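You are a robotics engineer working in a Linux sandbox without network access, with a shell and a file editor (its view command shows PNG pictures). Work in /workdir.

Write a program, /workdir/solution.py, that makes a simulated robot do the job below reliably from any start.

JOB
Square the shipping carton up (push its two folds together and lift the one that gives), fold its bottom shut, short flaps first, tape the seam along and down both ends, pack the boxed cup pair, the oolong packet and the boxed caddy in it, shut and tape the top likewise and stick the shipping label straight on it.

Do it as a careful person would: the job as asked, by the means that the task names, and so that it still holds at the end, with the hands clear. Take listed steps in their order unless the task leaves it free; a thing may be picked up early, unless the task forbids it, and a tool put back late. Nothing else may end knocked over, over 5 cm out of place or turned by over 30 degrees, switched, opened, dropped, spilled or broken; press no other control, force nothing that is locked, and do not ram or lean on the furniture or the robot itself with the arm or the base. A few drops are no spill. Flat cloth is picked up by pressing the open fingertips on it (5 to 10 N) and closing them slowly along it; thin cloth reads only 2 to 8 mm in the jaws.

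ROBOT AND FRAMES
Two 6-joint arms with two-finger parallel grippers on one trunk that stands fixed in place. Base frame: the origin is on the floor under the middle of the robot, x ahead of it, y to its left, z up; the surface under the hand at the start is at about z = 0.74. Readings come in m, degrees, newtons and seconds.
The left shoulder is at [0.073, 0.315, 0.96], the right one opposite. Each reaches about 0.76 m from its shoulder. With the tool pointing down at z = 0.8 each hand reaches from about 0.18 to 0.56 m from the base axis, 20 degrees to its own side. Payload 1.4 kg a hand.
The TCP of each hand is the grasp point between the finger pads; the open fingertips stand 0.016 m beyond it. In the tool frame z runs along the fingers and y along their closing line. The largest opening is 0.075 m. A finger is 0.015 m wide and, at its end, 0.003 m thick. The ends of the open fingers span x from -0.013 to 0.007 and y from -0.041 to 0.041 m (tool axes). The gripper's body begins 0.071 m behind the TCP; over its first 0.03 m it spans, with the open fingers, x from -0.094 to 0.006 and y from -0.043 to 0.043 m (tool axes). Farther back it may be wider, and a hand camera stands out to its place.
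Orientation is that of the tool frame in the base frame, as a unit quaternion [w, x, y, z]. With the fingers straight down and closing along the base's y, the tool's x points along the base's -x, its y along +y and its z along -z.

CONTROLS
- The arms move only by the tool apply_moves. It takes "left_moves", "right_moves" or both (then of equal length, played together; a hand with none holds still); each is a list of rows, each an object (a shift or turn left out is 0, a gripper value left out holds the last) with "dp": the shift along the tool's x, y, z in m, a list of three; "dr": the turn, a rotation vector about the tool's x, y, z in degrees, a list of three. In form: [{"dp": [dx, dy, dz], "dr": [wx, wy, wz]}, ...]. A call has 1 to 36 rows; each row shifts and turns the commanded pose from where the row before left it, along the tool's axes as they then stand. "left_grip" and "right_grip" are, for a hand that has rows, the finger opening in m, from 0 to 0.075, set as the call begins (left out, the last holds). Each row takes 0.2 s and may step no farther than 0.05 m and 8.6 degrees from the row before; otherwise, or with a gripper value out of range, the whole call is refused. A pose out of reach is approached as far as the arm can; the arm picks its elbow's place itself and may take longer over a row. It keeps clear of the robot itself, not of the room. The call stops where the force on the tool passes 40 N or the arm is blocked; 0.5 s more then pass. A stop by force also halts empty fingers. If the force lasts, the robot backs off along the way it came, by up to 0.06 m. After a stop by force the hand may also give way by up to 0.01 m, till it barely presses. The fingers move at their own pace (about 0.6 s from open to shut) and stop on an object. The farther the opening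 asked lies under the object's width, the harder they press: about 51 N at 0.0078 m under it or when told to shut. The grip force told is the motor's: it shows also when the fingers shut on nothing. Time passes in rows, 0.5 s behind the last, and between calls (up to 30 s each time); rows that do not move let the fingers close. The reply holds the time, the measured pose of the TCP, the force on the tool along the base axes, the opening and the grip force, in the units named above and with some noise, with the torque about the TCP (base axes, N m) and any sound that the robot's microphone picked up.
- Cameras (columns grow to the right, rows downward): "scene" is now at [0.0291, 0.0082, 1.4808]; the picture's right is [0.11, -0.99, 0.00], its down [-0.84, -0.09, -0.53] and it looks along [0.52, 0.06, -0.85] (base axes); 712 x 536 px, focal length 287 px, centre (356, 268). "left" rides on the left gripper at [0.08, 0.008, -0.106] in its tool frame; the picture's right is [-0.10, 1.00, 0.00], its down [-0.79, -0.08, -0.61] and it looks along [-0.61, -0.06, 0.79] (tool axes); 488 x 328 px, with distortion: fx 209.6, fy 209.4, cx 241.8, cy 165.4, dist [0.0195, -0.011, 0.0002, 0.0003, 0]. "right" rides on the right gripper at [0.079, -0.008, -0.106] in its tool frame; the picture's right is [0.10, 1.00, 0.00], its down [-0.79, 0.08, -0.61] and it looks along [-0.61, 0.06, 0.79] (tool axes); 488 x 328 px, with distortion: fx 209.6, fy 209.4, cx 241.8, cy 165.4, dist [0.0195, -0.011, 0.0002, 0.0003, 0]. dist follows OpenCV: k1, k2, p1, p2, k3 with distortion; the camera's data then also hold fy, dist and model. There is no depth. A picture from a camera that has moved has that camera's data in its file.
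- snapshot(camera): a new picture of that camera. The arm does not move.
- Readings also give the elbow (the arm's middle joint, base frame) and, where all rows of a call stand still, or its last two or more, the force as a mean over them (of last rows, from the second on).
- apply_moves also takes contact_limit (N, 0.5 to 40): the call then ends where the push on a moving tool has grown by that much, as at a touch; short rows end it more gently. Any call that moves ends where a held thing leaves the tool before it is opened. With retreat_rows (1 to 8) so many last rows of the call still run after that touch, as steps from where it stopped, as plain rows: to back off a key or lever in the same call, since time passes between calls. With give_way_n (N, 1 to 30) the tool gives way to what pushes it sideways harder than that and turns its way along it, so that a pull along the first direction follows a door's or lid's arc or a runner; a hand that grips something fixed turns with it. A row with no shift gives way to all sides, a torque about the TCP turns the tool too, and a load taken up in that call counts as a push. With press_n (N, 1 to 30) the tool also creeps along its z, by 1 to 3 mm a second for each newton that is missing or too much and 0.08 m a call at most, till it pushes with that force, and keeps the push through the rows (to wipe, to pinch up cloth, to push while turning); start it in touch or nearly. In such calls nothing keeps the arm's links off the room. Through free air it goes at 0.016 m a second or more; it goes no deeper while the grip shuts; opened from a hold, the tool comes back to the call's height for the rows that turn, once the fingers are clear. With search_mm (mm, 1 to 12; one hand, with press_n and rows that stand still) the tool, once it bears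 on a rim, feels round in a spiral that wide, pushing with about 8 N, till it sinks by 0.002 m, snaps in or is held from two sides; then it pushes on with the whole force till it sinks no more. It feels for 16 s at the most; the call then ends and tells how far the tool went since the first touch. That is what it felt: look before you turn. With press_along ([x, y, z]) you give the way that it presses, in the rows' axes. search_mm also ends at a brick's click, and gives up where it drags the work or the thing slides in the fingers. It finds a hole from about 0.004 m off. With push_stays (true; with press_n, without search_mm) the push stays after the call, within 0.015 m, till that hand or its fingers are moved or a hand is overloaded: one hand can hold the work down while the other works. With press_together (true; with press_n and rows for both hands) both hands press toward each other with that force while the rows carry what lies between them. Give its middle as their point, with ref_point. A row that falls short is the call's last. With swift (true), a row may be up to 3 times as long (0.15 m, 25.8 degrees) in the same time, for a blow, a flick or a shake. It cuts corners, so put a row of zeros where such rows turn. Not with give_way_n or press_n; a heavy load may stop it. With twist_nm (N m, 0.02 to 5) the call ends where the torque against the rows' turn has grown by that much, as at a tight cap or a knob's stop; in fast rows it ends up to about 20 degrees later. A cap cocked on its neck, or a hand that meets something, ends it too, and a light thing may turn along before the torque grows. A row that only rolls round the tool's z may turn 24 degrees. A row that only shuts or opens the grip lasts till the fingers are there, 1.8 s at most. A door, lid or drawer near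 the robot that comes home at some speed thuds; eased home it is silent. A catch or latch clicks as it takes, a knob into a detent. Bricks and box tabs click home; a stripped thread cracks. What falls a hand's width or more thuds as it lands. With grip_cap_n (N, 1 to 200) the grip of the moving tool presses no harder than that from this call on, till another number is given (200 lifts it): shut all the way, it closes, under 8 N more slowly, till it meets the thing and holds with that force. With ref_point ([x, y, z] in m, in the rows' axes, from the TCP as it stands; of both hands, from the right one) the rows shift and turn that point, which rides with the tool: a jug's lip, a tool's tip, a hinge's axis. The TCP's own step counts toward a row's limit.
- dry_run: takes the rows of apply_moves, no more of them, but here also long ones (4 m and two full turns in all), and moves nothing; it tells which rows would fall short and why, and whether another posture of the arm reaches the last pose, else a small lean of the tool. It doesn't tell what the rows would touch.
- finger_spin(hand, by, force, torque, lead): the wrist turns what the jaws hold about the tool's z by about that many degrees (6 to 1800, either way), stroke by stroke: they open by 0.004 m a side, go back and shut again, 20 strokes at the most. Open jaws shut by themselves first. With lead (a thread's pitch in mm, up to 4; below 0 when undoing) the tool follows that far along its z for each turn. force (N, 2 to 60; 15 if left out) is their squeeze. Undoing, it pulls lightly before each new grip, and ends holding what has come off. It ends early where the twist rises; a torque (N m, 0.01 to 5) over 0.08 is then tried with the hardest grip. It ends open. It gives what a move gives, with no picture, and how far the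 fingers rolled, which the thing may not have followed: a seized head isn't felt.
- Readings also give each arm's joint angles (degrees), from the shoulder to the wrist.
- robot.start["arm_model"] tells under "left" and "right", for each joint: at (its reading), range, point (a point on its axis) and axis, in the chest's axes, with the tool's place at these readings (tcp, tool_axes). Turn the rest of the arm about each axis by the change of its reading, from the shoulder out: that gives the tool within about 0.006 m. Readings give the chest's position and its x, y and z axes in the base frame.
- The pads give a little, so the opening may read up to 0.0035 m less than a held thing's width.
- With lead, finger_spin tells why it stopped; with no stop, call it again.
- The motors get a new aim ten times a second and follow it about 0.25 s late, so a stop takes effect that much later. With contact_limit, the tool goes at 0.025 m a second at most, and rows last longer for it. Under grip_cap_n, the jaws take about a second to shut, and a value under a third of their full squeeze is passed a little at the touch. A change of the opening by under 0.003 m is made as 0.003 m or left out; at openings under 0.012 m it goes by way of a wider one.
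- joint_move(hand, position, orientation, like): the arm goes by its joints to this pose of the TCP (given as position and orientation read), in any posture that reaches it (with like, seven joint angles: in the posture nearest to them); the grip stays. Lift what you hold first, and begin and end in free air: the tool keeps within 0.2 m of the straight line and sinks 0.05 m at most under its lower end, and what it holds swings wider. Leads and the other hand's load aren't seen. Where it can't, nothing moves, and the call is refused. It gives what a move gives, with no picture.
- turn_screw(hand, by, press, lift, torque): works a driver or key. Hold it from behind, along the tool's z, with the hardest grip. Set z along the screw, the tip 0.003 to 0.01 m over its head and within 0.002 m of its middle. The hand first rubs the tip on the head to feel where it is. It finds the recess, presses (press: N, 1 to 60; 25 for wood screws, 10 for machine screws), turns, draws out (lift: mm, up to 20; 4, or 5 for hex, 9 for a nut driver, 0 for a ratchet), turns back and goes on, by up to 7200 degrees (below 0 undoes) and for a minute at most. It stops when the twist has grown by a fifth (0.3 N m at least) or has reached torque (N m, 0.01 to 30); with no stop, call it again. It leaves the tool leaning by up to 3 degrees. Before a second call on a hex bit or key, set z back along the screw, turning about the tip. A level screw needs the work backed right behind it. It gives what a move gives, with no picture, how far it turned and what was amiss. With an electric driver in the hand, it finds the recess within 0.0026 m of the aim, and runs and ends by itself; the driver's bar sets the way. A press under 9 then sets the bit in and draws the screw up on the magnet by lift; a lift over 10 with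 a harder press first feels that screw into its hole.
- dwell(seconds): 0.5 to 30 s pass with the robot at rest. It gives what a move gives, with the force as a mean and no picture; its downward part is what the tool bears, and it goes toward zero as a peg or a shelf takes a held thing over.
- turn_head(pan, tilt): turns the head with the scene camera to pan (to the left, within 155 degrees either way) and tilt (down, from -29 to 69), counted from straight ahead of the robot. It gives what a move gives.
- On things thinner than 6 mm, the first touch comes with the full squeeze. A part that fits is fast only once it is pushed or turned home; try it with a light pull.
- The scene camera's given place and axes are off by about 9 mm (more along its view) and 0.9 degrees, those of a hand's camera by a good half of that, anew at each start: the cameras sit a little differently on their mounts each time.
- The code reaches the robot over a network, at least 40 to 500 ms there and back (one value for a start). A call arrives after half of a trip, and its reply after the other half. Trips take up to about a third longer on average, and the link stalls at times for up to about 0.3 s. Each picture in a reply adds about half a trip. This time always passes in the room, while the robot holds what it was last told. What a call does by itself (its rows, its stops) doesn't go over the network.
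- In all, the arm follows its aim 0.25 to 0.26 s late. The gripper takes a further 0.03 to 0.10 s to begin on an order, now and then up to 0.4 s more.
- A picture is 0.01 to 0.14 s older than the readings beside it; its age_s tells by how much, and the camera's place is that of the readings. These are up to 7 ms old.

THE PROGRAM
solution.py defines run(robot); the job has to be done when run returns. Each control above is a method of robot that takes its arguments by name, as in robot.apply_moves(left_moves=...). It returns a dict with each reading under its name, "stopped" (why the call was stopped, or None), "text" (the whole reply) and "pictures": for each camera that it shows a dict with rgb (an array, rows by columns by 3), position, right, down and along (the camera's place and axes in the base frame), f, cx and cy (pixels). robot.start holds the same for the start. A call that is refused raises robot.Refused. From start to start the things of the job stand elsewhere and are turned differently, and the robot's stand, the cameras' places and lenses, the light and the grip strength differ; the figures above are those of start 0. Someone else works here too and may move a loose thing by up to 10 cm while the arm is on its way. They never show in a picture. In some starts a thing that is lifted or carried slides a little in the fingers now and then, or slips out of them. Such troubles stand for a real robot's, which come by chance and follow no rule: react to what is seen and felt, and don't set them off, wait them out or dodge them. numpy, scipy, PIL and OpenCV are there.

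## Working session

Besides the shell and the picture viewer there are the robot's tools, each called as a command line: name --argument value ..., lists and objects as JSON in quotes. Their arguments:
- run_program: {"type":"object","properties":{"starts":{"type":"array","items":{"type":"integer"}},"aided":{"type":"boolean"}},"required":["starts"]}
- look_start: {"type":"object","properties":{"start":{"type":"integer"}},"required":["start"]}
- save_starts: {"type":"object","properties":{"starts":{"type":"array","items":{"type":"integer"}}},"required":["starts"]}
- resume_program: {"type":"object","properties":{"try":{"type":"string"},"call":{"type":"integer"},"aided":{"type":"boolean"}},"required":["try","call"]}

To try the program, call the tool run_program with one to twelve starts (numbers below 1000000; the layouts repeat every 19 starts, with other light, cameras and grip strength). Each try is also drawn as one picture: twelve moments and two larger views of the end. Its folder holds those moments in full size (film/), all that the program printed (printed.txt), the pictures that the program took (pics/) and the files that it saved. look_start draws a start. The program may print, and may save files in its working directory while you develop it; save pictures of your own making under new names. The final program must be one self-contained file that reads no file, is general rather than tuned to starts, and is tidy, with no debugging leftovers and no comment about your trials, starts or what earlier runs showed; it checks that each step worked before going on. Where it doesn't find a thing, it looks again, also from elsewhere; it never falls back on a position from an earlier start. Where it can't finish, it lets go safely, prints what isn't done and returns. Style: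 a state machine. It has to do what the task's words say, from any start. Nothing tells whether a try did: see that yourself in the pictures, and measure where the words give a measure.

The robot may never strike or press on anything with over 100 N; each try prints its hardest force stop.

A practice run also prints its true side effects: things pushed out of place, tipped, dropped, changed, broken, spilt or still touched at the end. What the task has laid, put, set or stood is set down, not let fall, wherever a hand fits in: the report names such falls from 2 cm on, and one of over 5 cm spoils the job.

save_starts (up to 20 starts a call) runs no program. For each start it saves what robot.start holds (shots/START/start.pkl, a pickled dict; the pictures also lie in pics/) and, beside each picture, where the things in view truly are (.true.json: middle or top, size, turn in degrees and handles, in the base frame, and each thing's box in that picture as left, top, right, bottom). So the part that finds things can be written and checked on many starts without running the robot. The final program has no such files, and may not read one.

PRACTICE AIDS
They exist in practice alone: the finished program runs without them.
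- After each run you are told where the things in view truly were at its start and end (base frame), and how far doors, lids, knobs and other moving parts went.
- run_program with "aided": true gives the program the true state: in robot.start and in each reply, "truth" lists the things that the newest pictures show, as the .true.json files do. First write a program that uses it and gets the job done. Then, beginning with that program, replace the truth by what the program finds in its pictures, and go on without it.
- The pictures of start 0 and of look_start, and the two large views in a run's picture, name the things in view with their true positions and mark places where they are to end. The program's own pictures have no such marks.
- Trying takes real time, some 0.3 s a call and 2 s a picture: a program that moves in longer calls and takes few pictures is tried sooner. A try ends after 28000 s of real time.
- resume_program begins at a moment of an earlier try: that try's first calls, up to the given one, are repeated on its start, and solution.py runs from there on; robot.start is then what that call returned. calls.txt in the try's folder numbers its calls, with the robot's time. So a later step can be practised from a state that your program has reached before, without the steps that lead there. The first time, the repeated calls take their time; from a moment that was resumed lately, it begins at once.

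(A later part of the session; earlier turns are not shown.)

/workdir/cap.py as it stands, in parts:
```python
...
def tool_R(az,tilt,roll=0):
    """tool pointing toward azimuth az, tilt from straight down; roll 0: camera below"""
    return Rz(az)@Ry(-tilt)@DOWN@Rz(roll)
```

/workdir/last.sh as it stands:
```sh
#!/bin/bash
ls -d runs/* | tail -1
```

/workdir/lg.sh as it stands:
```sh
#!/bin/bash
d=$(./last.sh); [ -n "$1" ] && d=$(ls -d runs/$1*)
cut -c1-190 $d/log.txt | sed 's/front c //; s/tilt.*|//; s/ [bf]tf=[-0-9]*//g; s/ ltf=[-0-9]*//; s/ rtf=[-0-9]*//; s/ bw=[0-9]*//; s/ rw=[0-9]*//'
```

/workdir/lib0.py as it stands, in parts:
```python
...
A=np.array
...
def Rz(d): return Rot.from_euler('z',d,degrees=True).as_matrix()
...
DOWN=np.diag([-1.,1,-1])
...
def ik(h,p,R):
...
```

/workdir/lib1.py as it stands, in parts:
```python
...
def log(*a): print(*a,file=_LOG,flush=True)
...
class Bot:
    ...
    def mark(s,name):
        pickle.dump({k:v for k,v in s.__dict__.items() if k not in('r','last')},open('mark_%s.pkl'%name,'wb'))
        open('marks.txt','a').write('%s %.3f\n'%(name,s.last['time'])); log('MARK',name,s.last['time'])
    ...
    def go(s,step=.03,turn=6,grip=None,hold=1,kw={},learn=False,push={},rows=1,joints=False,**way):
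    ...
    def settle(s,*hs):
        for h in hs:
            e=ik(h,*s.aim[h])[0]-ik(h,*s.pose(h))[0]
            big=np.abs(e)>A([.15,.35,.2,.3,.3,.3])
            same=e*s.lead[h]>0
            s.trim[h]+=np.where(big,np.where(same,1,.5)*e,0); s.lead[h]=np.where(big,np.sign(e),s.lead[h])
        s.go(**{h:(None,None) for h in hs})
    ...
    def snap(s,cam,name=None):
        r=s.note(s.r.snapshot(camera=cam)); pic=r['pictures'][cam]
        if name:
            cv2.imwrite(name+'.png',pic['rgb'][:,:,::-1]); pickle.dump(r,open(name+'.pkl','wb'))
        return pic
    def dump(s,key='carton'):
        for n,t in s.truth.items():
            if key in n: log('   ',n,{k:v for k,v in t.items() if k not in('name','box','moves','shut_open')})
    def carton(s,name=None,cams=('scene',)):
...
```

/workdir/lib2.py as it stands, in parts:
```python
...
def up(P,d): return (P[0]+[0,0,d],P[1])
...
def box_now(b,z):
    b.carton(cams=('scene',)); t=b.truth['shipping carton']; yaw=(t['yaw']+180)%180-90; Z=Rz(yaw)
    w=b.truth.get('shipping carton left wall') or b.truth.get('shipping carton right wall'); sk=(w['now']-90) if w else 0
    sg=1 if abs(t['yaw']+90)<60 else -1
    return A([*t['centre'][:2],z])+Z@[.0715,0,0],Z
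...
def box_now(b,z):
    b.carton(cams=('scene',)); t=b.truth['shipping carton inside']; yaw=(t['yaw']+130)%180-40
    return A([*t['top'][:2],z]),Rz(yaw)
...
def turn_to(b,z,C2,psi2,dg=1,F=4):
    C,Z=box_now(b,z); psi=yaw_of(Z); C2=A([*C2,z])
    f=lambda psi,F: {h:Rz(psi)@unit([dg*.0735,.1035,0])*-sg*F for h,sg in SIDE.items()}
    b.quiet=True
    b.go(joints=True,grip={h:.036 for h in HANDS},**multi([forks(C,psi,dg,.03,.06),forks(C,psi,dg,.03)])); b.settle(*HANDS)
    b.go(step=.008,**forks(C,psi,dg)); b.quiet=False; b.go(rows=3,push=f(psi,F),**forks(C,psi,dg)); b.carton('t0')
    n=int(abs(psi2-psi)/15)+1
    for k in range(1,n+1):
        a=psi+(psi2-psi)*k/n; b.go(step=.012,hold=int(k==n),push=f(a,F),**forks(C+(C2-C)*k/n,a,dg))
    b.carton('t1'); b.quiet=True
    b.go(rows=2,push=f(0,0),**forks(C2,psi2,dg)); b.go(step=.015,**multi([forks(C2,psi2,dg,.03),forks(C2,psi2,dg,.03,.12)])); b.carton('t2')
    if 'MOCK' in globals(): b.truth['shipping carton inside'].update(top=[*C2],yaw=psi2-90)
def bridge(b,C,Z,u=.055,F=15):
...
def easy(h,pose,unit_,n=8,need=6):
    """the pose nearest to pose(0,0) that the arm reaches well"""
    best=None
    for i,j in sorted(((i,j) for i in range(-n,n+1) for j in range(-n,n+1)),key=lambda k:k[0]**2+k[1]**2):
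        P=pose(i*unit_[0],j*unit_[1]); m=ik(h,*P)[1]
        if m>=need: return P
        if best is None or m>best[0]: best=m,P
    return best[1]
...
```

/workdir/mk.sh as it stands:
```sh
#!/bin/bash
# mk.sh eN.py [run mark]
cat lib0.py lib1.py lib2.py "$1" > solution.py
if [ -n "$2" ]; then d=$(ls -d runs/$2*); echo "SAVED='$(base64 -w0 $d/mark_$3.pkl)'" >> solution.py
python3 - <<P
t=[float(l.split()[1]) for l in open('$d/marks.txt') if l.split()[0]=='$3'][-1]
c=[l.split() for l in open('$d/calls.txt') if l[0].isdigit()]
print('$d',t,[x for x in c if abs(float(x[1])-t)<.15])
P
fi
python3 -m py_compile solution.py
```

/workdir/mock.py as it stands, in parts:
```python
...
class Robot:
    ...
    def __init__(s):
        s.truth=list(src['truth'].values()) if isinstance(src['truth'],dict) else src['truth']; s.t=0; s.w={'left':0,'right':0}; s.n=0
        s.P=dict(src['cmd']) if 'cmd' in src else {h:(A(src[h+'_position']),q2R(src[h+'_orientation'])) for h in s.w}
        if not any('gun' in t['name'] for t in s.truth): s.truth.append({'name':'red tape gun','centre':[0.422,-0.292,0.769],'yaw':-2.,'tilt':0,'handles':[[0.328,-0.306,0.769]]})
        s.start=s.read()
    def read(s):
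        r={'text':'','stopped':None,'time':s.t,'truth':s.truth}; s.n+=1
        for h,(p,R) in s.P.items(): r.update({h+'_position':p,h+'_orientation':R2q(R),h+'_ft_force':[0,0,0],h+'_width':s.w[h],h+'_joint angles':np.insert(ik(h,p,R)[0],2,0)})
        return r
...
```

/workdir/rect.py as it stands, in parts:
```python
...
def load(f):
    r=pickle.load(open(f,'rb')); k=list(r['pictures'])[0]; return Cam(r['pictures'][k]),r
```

```bash
cd /workdir && cat e9.py e10.py e18.py e28.py e29.py e31.py cap.py grid.py; cat shots/2/*.true.json 2>/dev/null | head -50; ls shots/2 shots/2/pics 2>/dev/null
```

```text
def run(robot):
    b=Bot(robot)
    C,Z=square(b)
    def at(th,r=.142,dy=0,tilt=42,t=TIP):
        a=math.radians(th); return tip(C+Z@[0,dy-.1-r*math.cos(a),.7435+r*math.sin(a)],Z@Rx(tilt)@DOWN,t)
    L0=b.aim['left'][0]
    def step(th,F,dy=0,**k):
        t=math.radians(th); d=Z@unit([0,.2+.14*math.cos(t),-.14*math.sin(t)])
        g=k.pop('grip',None)
        b.go(step=.012,left=(L0+Z@[0,dy,0],None),right=at(th,dy=dy,**k),push={'left':-F*d*[1,1,0],'right':F*d},grip=g); b.carton('t%d'%th)
    for th,F in((12,14),(20,12),(30,9),(45,6),(60,4)): step(th,F)
    step(75,3,-.03,grip={'right':.035},t=A([-.003,0,.004]),r=.144)
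    step(90,3,-.06,t=A([-.003,0,.004]),r=.144)
    step(112,2,-.09,t=A([-.003,0,.006]),r=.144)
    b.mark('a')
    b.snap('left','fork')
    b.go(step=.012,left=b.rel('left',[0,.02,.012]),right=at(120,.144,-.09,36,A([-.003,0,.008])),push={'left':[0,0,0],'right':[0,0,-5]}); b.carton()
    b.go(left=([.3,.4,.9],DOWN))
    for top in(130,150,170):
        b.go(step=.012,right=[at(th,.144,-.09,30,A([-.003,0,.01])) for th in range(120,top+1,10)],push={'right':[0,0,-3]}); b.carton('o%d'%top)
        if top==150: b.snap('left','fork2')
        b.go(step=.012,right=[at(th,.146,-.09,36,A([-.003,0,.008])) for th in range(top,115,-10)],push={'right':[0,0,-1]}); b.carton()
        if top<150: continue
        b.go(step=.012,right=[at(th,.15,-.09,42,A([-.003,0,.006])) for th in range(110,49,-10)],push={'right':[0,0,0]}); b.carton('r%d'%top)
        robot.dwell(seconds=10); b.carton()
        break
    b.mark('b')
def run(robot):
    b=Bot(robot)
    c=A([.454,.045,.813]); ph=20
    b.go(grip={'left':0,'right':0},**multi([roll_poses(c+[0,0,.1],.16,ph),roll_poses(c,.125,ph)]))
    b.settle('left','right'); b.carton('a')
    b.go(step=.008,**roll_poses(c,.1035,ph))
    b.go(rows=3,left=(None,None),right=(None,None),push={'left':[0,-6,0],'right':[0,6,0]}); b.carton('b')
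    c2=A([.42,.02,.90])
    b.go(step=.015,**roll_poses(c2,.1035,ph)); b.carton('c')
    b.go(turn=6,**multi([roll_poses(c2,.1035,ph+k) for k in (15,30,45)])); b.carton('d')
    b.go(turn=6,**multi([roll_poses(c2,.1035,ph+k) for k in (60,75,90)])); b.carton('e')
    b.mark('a')
    b.go(step=.008,**roll_poses(c2-[0,0,.043],.1035,ph+90)); b.carton('f')
    b.go(rows=3,left=(None,None),right=(None,None),push={'left':[0,0,0],'right':[0,0,0]})
    b.go(step=.01,**roll_poses(c2-[0,0,.043],.14,ph+90)); b.carton('g'); b.dump()
    b.mark('b')
def run(robot):
    b=Bot(robot); close_flaps(b,.903)
def run(robot):
    b=Bot(robot)
    turn_to(b,.903,(.40,-.0),0,-1); b.mark('z'); turn_to(b,.903,(.40,-.03),60); b.mark('a')
    b.quiet=True
    b.go(joints=True,right=([.36,-.25,.95],DOWN))
    get_gun(b)
    b.go(joints=True,right=gun_at([.44,-.25,.90],0,Rz(30)))
    b.quiet=False
    C,Z=box_now(b,.903); bridge(b,C,Z)
    C,Z=box_now(b,.903); b.v['CZ']=C,Z
    b.go(right=gun_at(C+Z@[0,-.14,-.045],5,Z)); b.settle('right'); b.carton('a',('scene','left'))
    b.mark('b')
def run(robot):
    b=Bot(robot); C,Z=b.v['CZ']; W=4.
    b.at['right']=MIR[1].T@(-MIR[0])
    G=lambda u,z,lean=0: gun_at(C+Z@[-.017,u,z],lean,Z)
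    def pf(Fu,Fz): return {'right':Z@[0,Fu,W-Fz]}
    def tr(n,*a):
        b.truth={}; b.snap('scene',n+'_s'); p,R=b.pose('right'); r=(p+R@b.at['right']-C)@Z
        t=b.truth.get('shipping carton inside',{}); log('    ',n,'read',np.round(r*1000),'true',gun_true(b.truth,C,Z),np.round(b.force('right')@Z,1),t.get('top'),t.get('yaw'))
    b.quiet=True
    b.go(step=.006,right=G(-.1145,-.055,0)); b.go(rows=3,hold=2,right=(None,None),push=pf(5,0)); tr('a')
    b.go(step=.006,right=G(-.1145,-.018,0),push=pf(4.5,0)); tr('b')
    b.go(step=.005,right=G(-.1145,.003,0),push=pf(2.5,0)); tr('c')
    b.go(step=.005,right=[G(-.11,.016,0),G(-.09,.022,0)],push=pf(0,0)); tr('d')
    b.go(rows=3,right=G(-.088,.0175,0),push=pf(0,7)); tr('e')
    b.go(step=.008,right=G(-.015,.0175,5),push=pf(0,8)); tr('f'); b.mark('a')
    H=lambda z: tip(C+Z@[.054,.0,z],Z@tool_R(-143,55))
    b.go(step=.01,left=b.rel('left',Z@[0,.02,.025]),push={'left':[0,0,0]})
    b.go(joints=True,grip={'left':0},left=[(b.aim['left'][0]+Z@[.05,0,0],H(0)[1]),H(.03)]); b.settle('left')
    b.go(step=.008,left=H(.006)); b.go(rows=3,left=H(.006),push={'left':[0,0,-13]}); tr('g'); b.mark('b')
    b.go(step=.008,right=G(.08,.0175,42),push=pf(0,7)); tr('h')
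    b.go(step=.005,right=G(.105,.0175,48),push=pf(0,3)); tr('i'); b.mark('c')
    b.go(step=.005,right=[G(.12,.014,50),G(.128,-.002,52)],push=pf(0,0)); tr('j')
    b.go(rows=3,right=G(.1145,-.008,54),push=pf(-4,0)); tr('k')
    b.go(step=.006,right=G(.1145,-.058,54),push=pf(-4.5,0)); tr('l'); b.mark('d')
    for l in(45,37,30,24):
        r=b.go(turn=3,right=G(.1145,-.058,l),push=pf(-3,0)); tr('m%d'%l)
        if 'snap' in r['text']: break
    b.go(step=.01,right=[G(.15,-.05,l),G(.16,.05,20)],push=pf(0,0)); tr('n')
    b.go(step=.01,left=H(.05),push={'left':[0,0,0]})
    b.go(right=[G(.15,.08,10),gun_at([.36,-.28,.99],0,Rz(30))])
    b.go(joints=True,left=([.33,.25,1.0],DOWN)); tr('o'); b.mark('e')
    b.go(joints=True,left=view('left',C+Z@[0,.1,-.02],.2,150,25,18,0)); b.snap('left','l')
def run(robot):
    b=Bot(robot); b.at['right']=TIP; b.quiet=True
    fr=lambda c,y:(A(c)+Rz(y)@[.1415,-.0505,0],Rz(y))
    b.go(joints=True,left=([.33,.25,1.0],DOWN))
    put_gun(b,fr([.402,-.282,.769],-57),fr([.422,-.293,.769],-2)); b.mark('a')
    turn_to(b,.903,(.41,.05),0); b.mark('b')
    roll_over(b,(.41,.05)); b.mark('c')
exec(open('lib0.py').read())
TIP=A([-.003,0,.016]);HANDS=('left','right')
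def tip(p,R,t=TIP): return (A(p,float)-R@t,R)
exec(open('lib2.py').read())
def seg(a,b,r,n=7): return [(*(a+(b-a)*k/(n-1)),r) for k in range(n)]
def hand_balls(p,R,w=0):
    o=[]
    for x,y,z,r in[(0,w/2,.008,.008),(0,-w/2,.008,.008),(-.012,w/2+.003,-.012,.012),(-.012,-w/2-.003,-.012,.012),(-.01,0,-.04,.022),(-.04,0,-.035,.02),(-.075,0,-.055,.022),(-.02,0,-.085,.043),(-.06,0,-.085,.043),(-.044,0,-.13,.04),(.04,0,-.11,.012),(.08,0,-.106,.02)]:
        o.append((*(p+R@[x,y,z]),r))
    return o
def arm_balls(h,P,w=0):
    q,m=ik(h,*P); p,R,pts=fk(h,q,True)
    return A(seg(pts[0],pts[1],.045)+seg(pts[1],pts[2],.04)+seg(pts[2],pts[3],.04,3)+hand_balls(*P,w)),m
def gun_balls(P,M=None):
    M=M or MIR; Rg=P[1]@M[1].T; pg=P[0]-Rg@M[0]
    g=[(0,0,z,.012) for z in(-.018,0,.018)]+[(-.03,.01,0,.029)]+[(-.107+.03*math.cos(t),.058+.03*math.sin(t),0,.032) for t in np.arange(6)*1.047]+[(x,.0335,0,.015) for x in(-.18,-.21,-.24,-.27,-.285)]
    return A([(*(pg+Rg@b[:3]),b[3]) for b in g])
def gap(a,b): return (np.linalg.norm(a[:,None,:3]-b[None,:,:3],axis=2)-a[:,None,3]-b[None,:,3]).min()
def tool_R(az,tilt,roll=0):
    """tool pointing toward azimuth az, tilt from straight down; roll 0: camera below"""
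    return Rz(az)@Ry(-tilt)@DOWN@Rz(roll)
import sys,cv2,numpy as np
# grid.py out cols scale files...
out,cols,sc=sys.argv[1],int(sys.argv[2]),float(sys.argv[3]); ims=[]
for f in sys.argv[4:]:
    crop=None
    if ':' in f: f,c=f.split(':'); crop=list(map(int,c.split(',')))
    im=cv2.imread(f)
    if im is None: continue
    if crop: im=im[crop[1]:crop[3],crop[0]:crop[2]]
    im=cv2.resize(im,None,fx=sc,fy=sc,interpolation=cv2.INTER_CUBIC if sc>1 else cv2.INTER_AREA)
    cv2.putText(im,f.split('/')[-1][:-4],(3,14),0,.5,(0,255,255),1); ims.append(im)
H=max(i.shape[0] for i in ims);W=max(i.shape[1] for i in ims)
ims=[cv2.copyMakeBorder(i,0,H-i.shape[0],0,W-i.shape[1],0) for i in ims]
while len(ims)%cols: ims.append(ims[0]*0)
cv2.imwrite(out,np.vstack([np.hstack(ims[i:i+cols]) for i in range(0,len(ims),cols)]))
shots/2:
pics
start.pkl

shots/2/pics:
000_left.json
000_left.png
000_left.true.json
000_right.json
000_right.png
000_right.true.json
000_scene.json
000_scene.png
000_scene.true.json
```

View /workdir/start0/pics/000_scene.png

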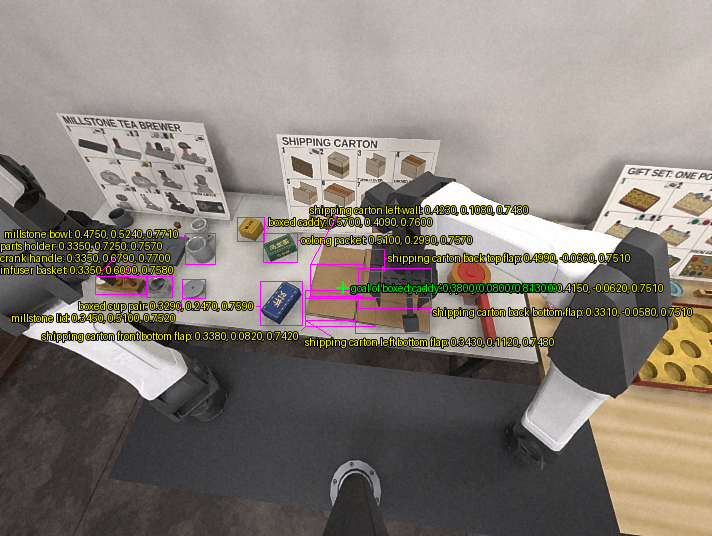

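```bash
cd /workdir && python3 - <<'E'
import json,glob
for s in range(19):
    T={}
    for f in glob.glob(f'shots/{s}/pics/*.true.json'):
        d=json.load(open(f))
        d=d if isinstance(d,list) else d.get('things',d)
        for t in d: T[t['name']]=t
    if s==2:
        for n,t in T.items(): print(n,{k:v for k,v in t.items() if k not in('name','box')})
    g=lambda n:(lambda t:'(%.3f,%.3f,%4d)'%(*t['centre'][:2],t['yaw']) if t else '(      none       )')(T.get(n))
    lab=[n for n in T if 'label' in n]
    print(s,'C',g('shipping carton'),'cup',g('boxed cup pair'),'ool',g('oolong packet'),'cad',g('boxed caddy'),'gun',g('red tape gun'),'lab',g(lab[0]) if lab else '')
E
```

```text
0 C (0.422,0.078, -93) cup (0.329,0.247, 157) ool (0.510,0.299, -54) cad (0.570,0.409, 164) gun (      none       ) lab 
1 C (0.427,-0.006, -76) cup (0.467,0.310, 175) ool (0.515,0.208,  43) cad (0.577,0.317, 152) gun (0.479,-0.340,   0) lab (0.676,-0.386, -90)
shipping carton {'centre': [0.451, 0.109, 0.742], 'size': [0.2, 0.096, 0.004], 'yaw': -90.0, 'tilt': 0, 'foot_top_z': [0.74, 0.743]}
boxed cup pair {'centre': [0.312, 0.384, 0.759], 'size': [0.104, 0.054, 0.038], 'yaw': -35.0, 'tilt': 0, 'foot_top_z': [0.74, 0.778]}
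shipping carton inside {'top': [0.408, 0.109, 0.813], 'size': [0.188, 0.128], 'yaw': -90.0}
oolong packet {'centre': [0.453, 0.318, 0.757], 'size': [0.088, 0.05, 0.034], 'yaw': 132.0, 'tilt': 0, 'foot_top_z': [0.74, 0.774]}
boxed caddy {'centre': [0.554, 0.417, 0.76], 'size': [0.054, 0.054, 0.04], 'yaw': -129.0, 'tilt': 0, 'foot_top_z': [0.74, 0.78]}
shipping label {'centre': [0.628, -0.335, 0.815], 'size': [0.062, 0.1, 0.0], 'yaw': -90.0, 'tilt': 0, 'foot_top_z': [0.814, 0.816]}
shipping carton back bottom flap {'centre': [0.366, -0.03, 0.751], 'handles': [[0.339, -0.063, 0.751]], 'moves': 'turns', 'axis': [0.0, -1.0, 0.0], 'pivot': [0.402, -0.031, 0.751], 'now': 0.0, 'shut_open': [90.0, 0.0]}
millstone lid {'centre': [0.345, 0.51, 0.752], 'size': [0.058, 0.058, 0.024], 'yaw': 90.0, 'tilt': 0, 'foot_top_z': [0.74, 0.764]}
shipping carton back wall {'centre': [0.45, -0.031, 0.751], 'moves': 'turns', 'axis': [-1.0, 0.0, 0.0], 'pivot': [0.449, -0.131, 0.749], 'now': 178.0, 'shut_open': [90.0, 0.0]}
shipping carton front bottom flap {'centre': [0.367, 0.109, 0.742], 'handles': [[0.34, 0.142, 0.742]], 'moves': 'turns', 'axis': [0.0, 1.0, 0.0], 'pivot': [0.402, 0.109, 0.742], 'now': 0.0, 'shut_open': [90.0, 0.0]}
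millstone bowl {'centre': [0.475, 0.524, 0.771], 'size': [0.083, 0.06, 0.062], 'yaw': -30.0, 'tilt': 0, 'foot_top_z': [0.74, 0.802]}
shipping carton left bottom flap {'centre': [0.371, 0.14, 0.748], 'handles': [[0.343, 0.117, 0.749]], 'moves': 'turns', 'axis': [0.0, -1.0, 0.03], 'pivot': [0.406, 0.139, 0.748], 'now': 0.0, 'shut_open': [90.0, 0.0]}
shipping carton left wall {'centre': [0.451, 0.139, 0.748], 'moves': 'turns', 'axis': [-1.0, 0.0, 0.0], 'pivot': [0.45, 0.069, 0.749], 'now': 2.0, 'shut_open': [90.0, 0.0]}
infuser basket {'centre': [0.335, 0.6, 0.758], 'size': [0.057, 0.057, 0.037], 'yaw': 90.0, 'tilt': 0, 'foot_top_z': [0.74, 0.777]}
shipping carton back top flap {'centre': [0.534, -0.031, 0.751], 'handles': [[0.561, -0.031, 0.751]], 'moves': 'turns', 'axis': [0.0, 1.0, 0.0], 'pivot': [0.498, -0.031, 0.751], 'now': 0.0, 'shut_open': [90.0, 0.0]}
shipping carton left top flap {'centre': [0.531, 0.139, 0.748], 'handles': [[0.558, 0.139, 0.748]], 'moves': 'turns', 'axis': [0.0, 1.0, -0.03], 'pivot': [0.495, 0.139, 0.748], 'now': 0.0, 'shut_open': [90.0, 0.0]}
2 C (0.451,0.109, -90) cup (0.312,0.384, -35) ool (0.453,0.318, 132) cad (0.554,0.417,-129) gun (      none       ) lab (0.628,-0.335, -90)
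3 C (0.331,0.196, -63) cup (0.276,0.435,-117) ool (0.476,0.343,  88) cad (0.454,0.524, -99) gun (0.379,-0.154,  -2) lab 
4 C (0.476,0.105, -76) cup (0.460,0.397,-154) ool (0.589,0.274,   7) cad (0.680,0.384,  14) gun (      none       ) lab (0.734,-0.338, -90)
5 C (0.485,0.125, -90) cup (0.399,0.315, -71) ool (0.572,0.315,-108) cad (0.662,0.374,  99) gun (0.479,-0.240,   0) lab (0.678,-0.285, -90)
6 C (0.329,-0.032, -94) cup (0.300,0.202,-160) ool (0.421,0.125, 171) cad (0.463,0.236,   9) gun (      none       ) lab (0.581,-0.430, -91)
7 C (      none       ) cup (0.333,0.057,-136) ool (0.437,-0.046, 150) cad (0.548,-0.096, 110) gun (      none       ) lab (0.130,-0.619,-134)
8 C (0.331,0.105, -65) cup (0.346,0.405, -32) ool (0.367,0.287,  94) cad (0.265,0.300, 158) gun (0.379,-0.240,   0) lab (0.578,-0.268, -88)
9 C (0.416,-0.018, -82) cup (0.382,0.282, 160) ool (0.361,0.173,  26) cad (0.504,0.284, -13) gun (      none       ) lab (0.631,-0.425, -91)
10 C (0.485,0.075, -90) cup (0.584,0.243, -38) ool (0.469,0.321,  71) cad (0.639,0.344, -95) gun (      none       ) lab (0.678,-0.335, -90)
11 C (0.373,0.114, -89) cup (0.375,0.379, 131) ool (0.569,0.375, -46) cad (0.366,0.268,-126) gun (0.378,-0.230,   1) lab (0.583,-0.340, -87)
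12 C (      none       ) cup (0.235,0.180, -90) ool (0.317,0.211,  65) cad (0.458,0.201,-139) gun (      none       ) lab (0.528,-0.435, -90)
13 C (0.314,0.033, -90) cup (0.307,0.403, -68) ool (0.216,0.206, -74) cad (0.419,0.283,  53) gun (      none       ) lab (0.537,-0.267, -90)
14 C (0.324,0.212, -60) cup (0.287,0.460, -79) ool (0.381,0.470,  79) cad (0.541,0.418,  18) gun (0.379,-0.190,   0) lab (0.577,-0.243, -89)
15 C (0.402,0.172, -78) cup (0.343,0.381, 157) ool (0.322,0.499,-164) cad (0.521,0.469,-132) gun (0.427,-0.182,   2) lab (0.633,-0.228, -89)
16 C (0.313,0.048,-106) cup (0.254,0.289,  83) ool (0.356,0.345, 108) cad (0.407,0.223,  -2) gun (0.332,-0.294,  -1) lab (0.532,-0.317, -94)
17 C (0.385,0.075, -90) cup (0.258,0.332, 117) ool (0.493,0.249, 159) cad (0.468,0.356,-118) gun (      none       ) lab (0.578,-0.335, -90)
18 C (0.379,0.051, -82) cup (0.408,0.252, -29) ool (0.519,0.371, 176) cad (0.375,0.407, -20) gun (0.381,-0.252,   1) lab (0.578,-0.335, -90)
```

```bash
cd /workdir && cat > t.py <<'E'
exec(open('cap.py').read())
# packing feasibility: margins for entering the carton
for psi in(0,-10,-20,-30):
  for cy in(0,.05,.1,.15):
    o=''
    for cx in(.33,.37,.41,.45):
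        Z=Rz(psi); C=A([cx,cy,0]); ms=[]
        for sg,u in((1,.037),(-1,-.058)):
            m=[ik('left',C+Z@[0,u,z],Z@tool_R(-90*sg,-t))[1] for z,t in((.79,18),(.87,18),(.955,18))]
            ms.append('%4d%4d%4d'%tuple(m))
        o+=' |'+' ,'.join(ms)
    print('%4d %.2f'%(psi,cy),o)
E
python3 t.py
```

```text
   0 0.00  |  21   8 -10 , -17 -17 -17 |  16   2 -22 , -13 -13 -13 |   8  -8 -24 , -10 -10 -10 |  -9 -22 -49 ,  -7  -7  -7
   0 0.05  |  30  16  -1 , -11 -11 -11 |  26  12  -5 ,  -8  -8  -8 |  20   7 -13 ,  -4  -4  -4 |  12  -2 -22 ,  -2  -2  -2
   0 0.10  |  37  22   4 ,  -4  -4  -4 |  33  19   2 ,  -1  -1  -1 |  29  15  -2 ,   1   1   1 |  22   9 -11 ,   4   4   4
   0 0.15  |  43  27   9 ,   3   3   3 |  39  24   7 ,   6   6   6 |  35  21   4 ,   8   8   8 |  30  16  -1 ,  10  10  10
 -10 0.00  |  25  11  -6 ,  -7  -7  -7 |  21   7 -13 ,  -3  -3  -3 |  14   0 -22 ,   0   0   0 |   0 -12 -39 ,   3   3   3
 -10 0.05  |  33  19   2 ,  -1  -1  -1 |  30  16  -1 ,   2   2   2 |  25  11  -7 ,   5   5   5 |  18   4 -21 ,   8   8   8
 -10 0.10  |  40  25   7 ,   6   6   6 |  37  23   5 ,   9   9   9 |  33  19   2 ,  12  12  12 |  28  14  -4 ,  14  14  14
 -10 0.15  |  47  30  12 ,  14  14  14 |  44  28  10 ,  17  17  17 |  40  25   8 ,  19  19  19 |  35  21   3 ,  21  21  16
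 -20 0.00  |  29  15  -1 ,   3   3   3 |  26  12  -6 ,   7   7   7 |  20   6 -20 ,  10  10  10 |  11  -9 -28 ,  13  13   3
 -20 0.05  |  37  23   5 ,   9   9   9 |  34  20   3 ,  13  13  13 |  30  17  -1 ,  16  16  16 |  25  11 -12 ,  19  19   9
 -20 0.10  |  44  29  11 ,  16  16  16 |  42  27   9 ,  20  20  20 |  38  24   6 ,  23  23  17 |  33  20   1 ,  25  25  11
 -20 0.15  |  47  34  15 ,  25  25  23 |  43  32  14 ,  28  28  20 |  40  30  12 ,  30  30  17 |  37  26   9 ,  31  29  11
 -30 0.00  |  34  20   2 ,  14  14  14 |  31  17   0 ,  18  18  15 |  26  13  -8 ,  21  21   8 |  20   4 -16 ,  24  18  -5
 -30 0.05  |  42  27   9 ,  20  20  20 |  39  25   8 ,  23  23  17 |  36  22   4 ,  27  27  11 |  31  17  -2 ,  29  22   3
 -30 0.10  |  44  33  15 ,  27  27  21 |  39  31  14 ,  30  30  17 |  36  29  11 ,  33  30  13 |  32  25   7 ,  35  24   6
 -30 0.15  |  37  37  19 ,  35  35  19 |  33  33  18 ,  38  35  16 |  29  29  17 ,  40  30  12 |  26  26  14 ,  38  24   6
```

```bash
cd /workdir && cat > e32.py <<'E'
def good(b,n):
    b.snap('scene'); t=b.truth[n]; return A(t['centre']),t['yaw'],A(t['size'])
def fetch(b,n,tilt=-18,off=0):
    c,yaw,size=good(b,n); best=None
    for k in range(4) if size[0]<size[1]+.005 else (0,2):
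        az=(yaw+90*k+180)%360-180; R=tool_R(az,tilt); p=c+[0,0,size[2]/2+.002]-Rz(az)@[off,0,0]
        m=min(ik('left',p+[0,0,d],R)[1] for d in(0,.08))
        if best is None or m>best[0]: best=m,(p,R),az
    log('fetch',n,best[0],best[2]); P=best[1]
    b.go(joints=True,grip={'left':.075},left=up(P,.08)); b.go(left=up(P,.035)); b.settle('left')
    b.go(step=.01,left=P); b.settle('left'); b.go(hold=4,grip={'left':0},left=(None,None),kw={'grip_cap_n':15})
    b.go(step=.01,left=up(P,.03)); b.go(left=up(P,.08)); b.snap('left',n[-5:]+'_l'); b.dump(n)
    return size
def place(b,n,size,sg,u,floor):
    C,Z=box_now(b,0); w=b.last['left_width']
    P=lambda z,t=18: (C+Z@[0,u,z],Z@tool_R(-90*sg,-t))
    top=easy('left',lambda i,j:P(.9075+size[2]+.02,18-abs(i)),(2,0),need=3)
    b.go(joints=True,left=[(A([.36,.3,.97]),DOWN),top]); b.settle('left'); b.snap('left',n[-5:]+'_m'); b.dump(n)
    z=floor+size[2]+.002
    b.go(step=.012,left=P(.89)); b.carton(n[-5:]+'_n',('scene','left')); b.dump(n)
    b.go(step=.012,left=P(z+.015)); b.settle('left'); b.carton(n[-5:]+'_o',('scene','left')); b.dump(n)
    b.go(step=.005,left=P(z)); b.go(hold=3,left=(None,None),grip={'left':min(.075,w+.014)})
    b.go(step=.012,left=[P(.89),top]); b.carton(n[-5:]+'_p',('scene','left')); b.dump(n)
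    b.go(joints=True,left=(A([.36,.3,.97]),DOWN))
def run(robot):
    b=Bot(robot)
    turn_to(b,.862,(.38,.06),-20,-1); b.quiet=False
    b.go(joints=True,right=([.3,-.3,.98],DOWN),left=([.33,.3,.98],DOWN)); b.mark('a')
    s=fetch(b,'boxed cup pair'); place(b,'boxed cup pair',s,1,.037,.747); b.mark('b')
    s=fetch(b,'oolong packet'); place(b,'oolong packet',s,1,.037,.785); b.mark('c')
E
./mk.sh e32.py 052 c && python3 mock.py runs/052_start2/mark_c.pkl; tail -5 tmp/log.txt
```

```text
runs/052_start2 390.1 [['292', '390.1', 's', 'apply_moves'], ['293', '390.2', 's', 'snapshot']]
   CARTON None front c [0.488, 0.054, 0.79] yaw -90.0 tilt 89 | bbf=89 btf=1 bw=92 fbf=90 ftf=0 lbf=89 ltf=0 lw=87 rbf=89 rtf=0 rw=87Traceback (most recent call last):
  File "/workdir/mock.py", line 25, in <module>
    r=Robot(); g['run'](r); print('mock ok',r.n,'calls',round(r.t),'s')
               ~~~~~~~~^^^
  File "<string>", line 443, in run
  File "<string>", line 364, in turn_to
  File "<string>", line 353, in box_now
KeyError: 'shipping carton inside'
```

```bash
cd /workdir && python3 - <<'E'
import pickle
m=pickle.load(open('runs/052_start2/mark_c.pkl','rb'))
for n,t in m['truth'].items():
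    if 'carton' in n: print(n,{k:v for k,v in t.items() if k not in('name','box','moves','shut_open')})
E
./lg.sh 052 | tail -22
```

```text
shipping carton {'centre': [0.488, 0.054, 0.79], 'size': [0.2, 0.096, 0.004], 'yaw': -90.0, 'tilt': 89, 'foot_top_z': [0.742, 0.838]}
shipping carton left top flap {'centre': [0.417, 0.152, 0.871], 'handles': [[0.418, 0.152, 0.898]], 'axis': [1.0, 0.05, -0.01], 'pivot': [0.417, 0.153, 0.835], 'now': 0.9}
shipping carton right top flap {'centre': [0.417, -0.051, 0.871], 'handles': [[0.417, -0.051, 0.898]], 'axis': [-1.0, -0.05, 0.01], 'pivot': [0.417, -0.051, 0.835], 'now': -0.0}
shipping carton left wall {'centre': [0.416, 0.153, 0.791], 'axis': [-0.01, 0.0, -1.0], 'pivot': [0.346, 0.148, 0.792], 'now': 87.2}
shipping carton right wall {'centre': [0.416, -0.051, 0.791], 'axis': [-0.01, 0.0, -1.0], 'pivot': [0.486, -0.046, 0.79], 'now': 87.2}
shipping carton back top flap {'centre': [0.346, 0.048, 0.876], 'handles': [[0.347, 0.048, 0.903]], 'axis': [0.0, 1.0, 0.0], 'pivot': [0.345, 0.048, 0.84], 'now': 1.4}
shipping carton front top flap {'centre': [0.489, 0.054, 0.874], 'handles': [[0.489, 0.054, 0.901]], 'axis': [0.0, -1.0, 0.0], 'pivot': [0.489, 0.054, 0.838], 'now': 0.7}
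shipping carton left bottom flap {'centre': [0.417, 0.117, 0.746], 'handles': [[0.396, 0.089, 0.747]], 'axis': [-1.0, -0.05, 0.01], 'pivot': [0.416, 0.153, 0.747], 'now': 89.8}
shipping carton right bottom flap {'centre': [0.414, -0.015, 0.747], 'handles': [[0.435, 0.013, 0.746]], 'axis': [1.0, 0.05, -0.01], 'pivot': [0.415, -0.051, 0.747], 'now': 89.8}
shipping carton back wall {'centre': [0.344, 0.048, 0.792], 'axis': [-0.01, 0.0, -1.0], 'pivot': [0.346, -0.052, 0.792], 'now': 92.8}
shipping carton front bottom flap {'centre': [0.451, 0.054, 0.742], 'handles': [[0.424, 0.087, 0.743]], 'axis': [0.0, 1.0, 0.0], 'pivot': [0.487, 0.054, 0.742], 'now': 90.1}
shipping carton back bottom flap {'centre': [0.379, 0.048, 0.743], 'handles': [[0.406, 0.016, 0.742]], 'axis': [0.0, -1.0, 0.0], 'pivot': [0.344, 0.048, 0.744], 'now': 89.2}
    shipping carton inside {'top': [0.41, 0.052, 0.965], 'size': [0.188, 0.128], 'yaw': -89.0}
t375.2 l [0.4029 0.1691 0.8954] e [-3  0 -7] [ 1.1  0.4 -0.9] F [-3.   5.8  0.4] w 0.0
t375.2 r [ 0.4077 -0.0693  0.9013] e [ 2  0 -1] [-0.5 -1.5  0.1] F [-0.1 -6.2  1.9] w 0.0
   CARTON r-30 [0.362, 0.054, 0.955] yaw -89.0  bbf=89 fbf=90 lbf=89 lw=87 rbf=89
{'name': 'shipping carton', 'centre': [0.362, 0.054, 0.955], 'size': [0.2, 0.096, 0.004], 'yaw': -89.0, 'tilt': 119, 'foot_top_z': [0.911, 0.999]}
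t378.5 l [0.4036 0.1688 0.8987] e [-1  1 -6] [ 0.7 -0.7 -0.7] F [-2.5  7.3 -0.1] w 0.0
t378.5 r [ 0.405  -0.0707  0.9026] e [ 1 -3 -2] [-0.5 -1.4 -0.1] F [-2.7 -8.2 -0.8] w 0.0
   CARTON r30 [0.437, 0.054, 0.969] yaw -91.0  bbf=89 fbf=90 lbf=89 lw=87
{'name': 'shipping carton', 'centre': [0.437, 0.054, 0.969], 'size': [0.2, 0.096, 0.004], 'yaw': -91.0, 'tilt': 176, 'foot_top_z': [0.964, 0.974]}
t382.4 l [0.4091 0.1689 0.9043] e [ 1  4 -7] [ 0.5 -0.6  0.3] F [ 1.9 10.2 -1.4] w 0.0
t382.4 r [ 0.4112 -0.0694  0.9115] e [ 3 -4  0] [ 0.3 -1.4 -0.3] F [ 2.5 -8.5 -1.9] w 0.0
   CARTON r90 [0.495, 0.053, 0.886] yaw -91.0  bbf=89 fbf=90 lbf=89 lw=87 rbf=89
{'name': 'shipping carton', 'centre': [0.495, 0.053, 0.886], 'size': [0.2, 0.096, 0.004], 'yaw': -91.0, 'tilt': 108, 'foot_top_z': [0.836, 0.937]}
t385.1 l [0.4095 0.1683 0.8337] e [ 1  3 11] [-2.4 -1.   0.7] F [-1.8 12.8  6.4] w 0.0
t385.1 r [ 0.4124 -0.0699  0.8338] e [ 4 -5 11] [ 1.8 -1.2 -0.4] F [ -3.9 -15.8   5.6] w 0.0
   CARTON r4 [0.487, 0.053, 0.79] yaw -90.0  bbf=89 fbf=90 lbf=89 lw=87 rbf=89
t386.6 l [0.4105 0.1706 0.8254] e [2 5 2] [-0.8 -1.   0.9] F [-1.4  2.6  2.9] w 0.0
t386.6 r [ 0.4137 -0.0707  0.8302] e [ 6 -5  7] [ 1.  -1.4 -0.7] F [-2.3 -2.2  2.5] w 0.0
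t390.1 l [0.4127 0.214  0.9176] e [ 5  2 -5] [ 0.6 -1.4  0.2] F [-0.3 -0.7 -2.2] w 0.0
t390.1 r [ 0.4089 -0.1136  0.9239] e [ 1 -2  1] [ 0.  -0.8 -0.1] F [-0.7  0.  -1.9] w 0.0
   CARTON r5 [0.488, 0.054, 0.79] yaw -90.0  bbf=89 fbf=90 lbf=89 lw=87 rbf=89
MARK c 390.1
```

```bash
cd /workdir && cat >> lib2.py <<'E'
def box_now(b,z):
    if 'MOCK' in globals() and 'mockbox' in b.v: return A([*b.v['mockbox'][0],z]),Rz(b.v['mockbox'][1])
    b.carton(cams=('scene',)); T=b.truth; n='shipping carton '
    ax=[t['axis'] for k,t in T.items() if k.startswith((n+'front',n+'back')) and 'flap' in k]
    yaw=(math.degrees(math.atan2(ax[0][1],ax[0][0]))-90+70)%180-70 if ax else (T[n[:-1]]['yaw']+90+70)%180-70
    Z=Rz(yaw); pts=[A(t['pivot']) for k,t in T.items() if k.startswith(n) and 'flap' in k]
    names=[k for k in T if k.startswith(n) and 'flap' in k]; mid=np.mean(pts,0); est=[]
    for k,p in zip(names,pts):
        d=A([.0715,0,0]) if 'front' in k or 'back' in k else A([0,.1017,0]); d=Z@d
        est.append(p-d*np.sign((p-mid)@d))
    return A([*np.median(est,0)[:2],z]),Z
E
sed -i "s/    if 'MOCK' in globals(): b.truth\['shipping carton inside'\].update(top=\[\*C2\],yaw=psi2-90)/    if 'MOCK' in globals(): b.v['mockbox']=C2[:2],psi2/" lib2.py
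python3 - <<'E'
import re
s=open('/workdir/mock.py').read()
s=s.replace("        s.start=s.read()","""        import json
        for t in json.load(open('/workdir/shots/2/pics/000_scene.true.json')):
            if not any(t['name']==u['name'] for u in s.truth) and 'carton' not in t['name']: s.truth.append(t)
        s.start=s.read()""")
open('/workdir/mock.py','w').write(s)
E
./mk.sh e32.py 052 c && python3 mock.py runs/052_start2/mark_c.pkl; grep fetch tmp/log.txt
```

```text
runs/052_start2 390.1 [['292', '390.1', 's', 'apply_moves'], ['293', '390.2', 's', 'snapshot']]Traceback (most recent call last):
  File "/workdir/mock.py", line 28, in <module>
    r=Robot(); g['run'](r); print('mock ok',r.n,'calls',round(r.t),'s')
  File "/workdir/mock.py", line 13, in __init__
    if not any(t['name']==u['name'] for u in s.truth) and 'carton' not in t['name']: s.truth.append(t)
           ~~~^^^^^^^^^^^^^^^^^^^^^^^^^^^^^^^^^^^^^^^
  File "/workdir/mock.py", line 13, in <genexpr>
    if not any(t['name']==u['name'] for u in s.truth) and 'carton' not in t['name']: s.truth.append(t)
               ~^^^^^^^^
TypeError: string indices must be integers, not 'str'
```

```bash
cd /workdir && python3 -c "
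import json;print(json.load(open('shots/2/pics/000_scene.true.json')).keys())"; sed -i "s#000_scene.true.json')):#000_scene.true.json'))['things']:#" mock.py; python3 mock.py runs/052_start2/mark_c.pkl; grep fetch tmp/log.txt
```

```text
dict_keys(['time_s', 'things'])
mock ok 45 calls 68 s
fetch boxed cup pair 27.402358504072282 -35.0
fetch oolong packet 9.431537321360423 -48.0
```

resume_program --try "052_start2" --call 293 --aided true

```text
start 2: the program ran to its end; ended at 489 s after 67 calls; force stops 0; side effects: none; picture: runs/053_start2/film.png
truly, at the start (base frame, m): shipping carton middle [0.451, 0.109, 0.742], turned -90.0 degrees; boxed cup pair middle [0.312, 0.384, 0.759], turned -35.0 degrees; shipping carton inside top [0.408, 0.109, 0.813], turned -90.0 degrees; oolong packet middle [0.453, 0.318, 0.757], turned 132.0 degrees; boxed caddy middle [0.554, 0.417, 0.76], turned -129.0 degrees; shipping label middle [0.628, -0.335, 0.815], turned -90.0 degrees; shipping carton back bottom flap middle [0.366, -0.03, 0.751], turned to 0.0 degrees (shut 90.0, open 0.0); millstone lid middle [0.345, 0.51, 0.752], turned 90.0 degrees; shipping carton back wall middle [0.45, -0.031, 0.751], turned to 178.0 degrees (shut 90.0, open 0.0); shipping carton front bottom flap middle [0.367, 0.109, 0.742], turned to 0.0 degrees (shut 90.0, open 0.0); millstone bowl middle [0.475, 0.524, 0.771], turned -30.0 degrees; shipping carton left bottom flap middle [0.371, 0.14, 0.748], turned to 0.0 degrees (shut 90.0, open 0.0); shipping carton left wall middle [0.451, 0.139, 0.748], turned to 2.0 degrees (shut 90.0, open 0.0); infuser basket middle [0.335, 0.6, 0.758], turned 90.0 degrees; shipping carton back top flap middle [0.534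, -0.031, 0.751], turned to 0.0 degrees (shut 90.0, open 0.0); shipping carton left top flap middle [0.531, 0.139, 0.748], turned to 0.0 degrees (shut 90.0, open 0.0)
truly, at the end (base frame, m): shipping carton middle [0.449, 0.04, 0.79], turned -115.0 degrees; boxed cup pair middle [0.411, 0.102, 0.767], turned -117.0 degrees; shipping carton inside top [0.384, 0.071, 0.749], turned -115.0 degrees; oolong packet middle [0.402, 0.103, 0.803], turned 63.0 degrees; boxed caddy middle [0.554, 0.417, 0.76], turned -129.0 degrees; shipping label middle [0.628, -0.335, 0.815], turned -90.0 degrees; shipping carton left top flap middle [0.427, 0.16, 0.871], turned to -1.0 degrees (shut 90.0, open 0.0); shipping carton back top flap middle [0.318, 0.095, 0.876], turned to 1.3 degrees (shut 90.0, open 0.0); shipping carton left wall middle [0.426, 0.16, 0.791], turned to 87.2 degrees (shut 90.0, open 0.0); red tape gun middle [0.423, -0.302, 0.769], turned -6.0 degrees; shipping carton back wall middle [0.317, 0.096, 0.792], turned to 92.8 degrees (shut 90.0, open 0.0); shipping carton left bottom flap middle [0.412, 0.128, 0.747], turned to 89.7 degrees (shut 90.0, open 0.0); shipping carton front top flap middle [0.451, 0.04, 0.874], turned to -0.9 degrees (shut 90.0, open 0.0); shipping carton right top flap middle [0.341, -0.025, 0.871], turned to -0.0 degrees (shut 90.0, open 0.0); tasting cup middle [0.32, -0.5, 0.754], turned 90.0 degrees; millstone lid middle [0.345, 0.51, 0.752], turned 90.0 degrees
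truly, parts that move: shipping carton back bottom flap turns from 90 (shut) to 0 (open) degrees: 0 at the start, 0 to 89.3 on the way, 89.1 at the end; shipping carton back wall turns from 90 (shut) to 0 (open) degrees: 178 at the start, 92.7 to 178 on the way, 92.8 at the end; shipping carton front bottom flap turns from 90 (shut) to 0 (open) degrees: 0 at the start, 0 to 90.2 on the way, 90 at the end; shipping carton left bottom flap turns from 90 (shut) to 0 (open) degrees: 0 at the start, 0 to 89.9 on the way, 89.7 at the end; shipping carton left wall turns from 90 (shut) to 0 (open) degrees: 2 at the start, 2 to 87.3 on the way, 87.2 at the end; shipping carton back top flap turns from 90 (shut) to 0 (open) degrees: 0 at the start, 0 to 2.3 on the way, 1.3 at the end; shipping carton left top flap turns from 90 (shut) to 0 (open) degrees: 0 at the start, -1 to 0.9 on the way, -1 at the end; shipping carton front top flap turns from 90 (shut) to 0 (open) degrees: 0.8 at the start, -0.9 to 1.6 on the way, -0.9 at the end
```

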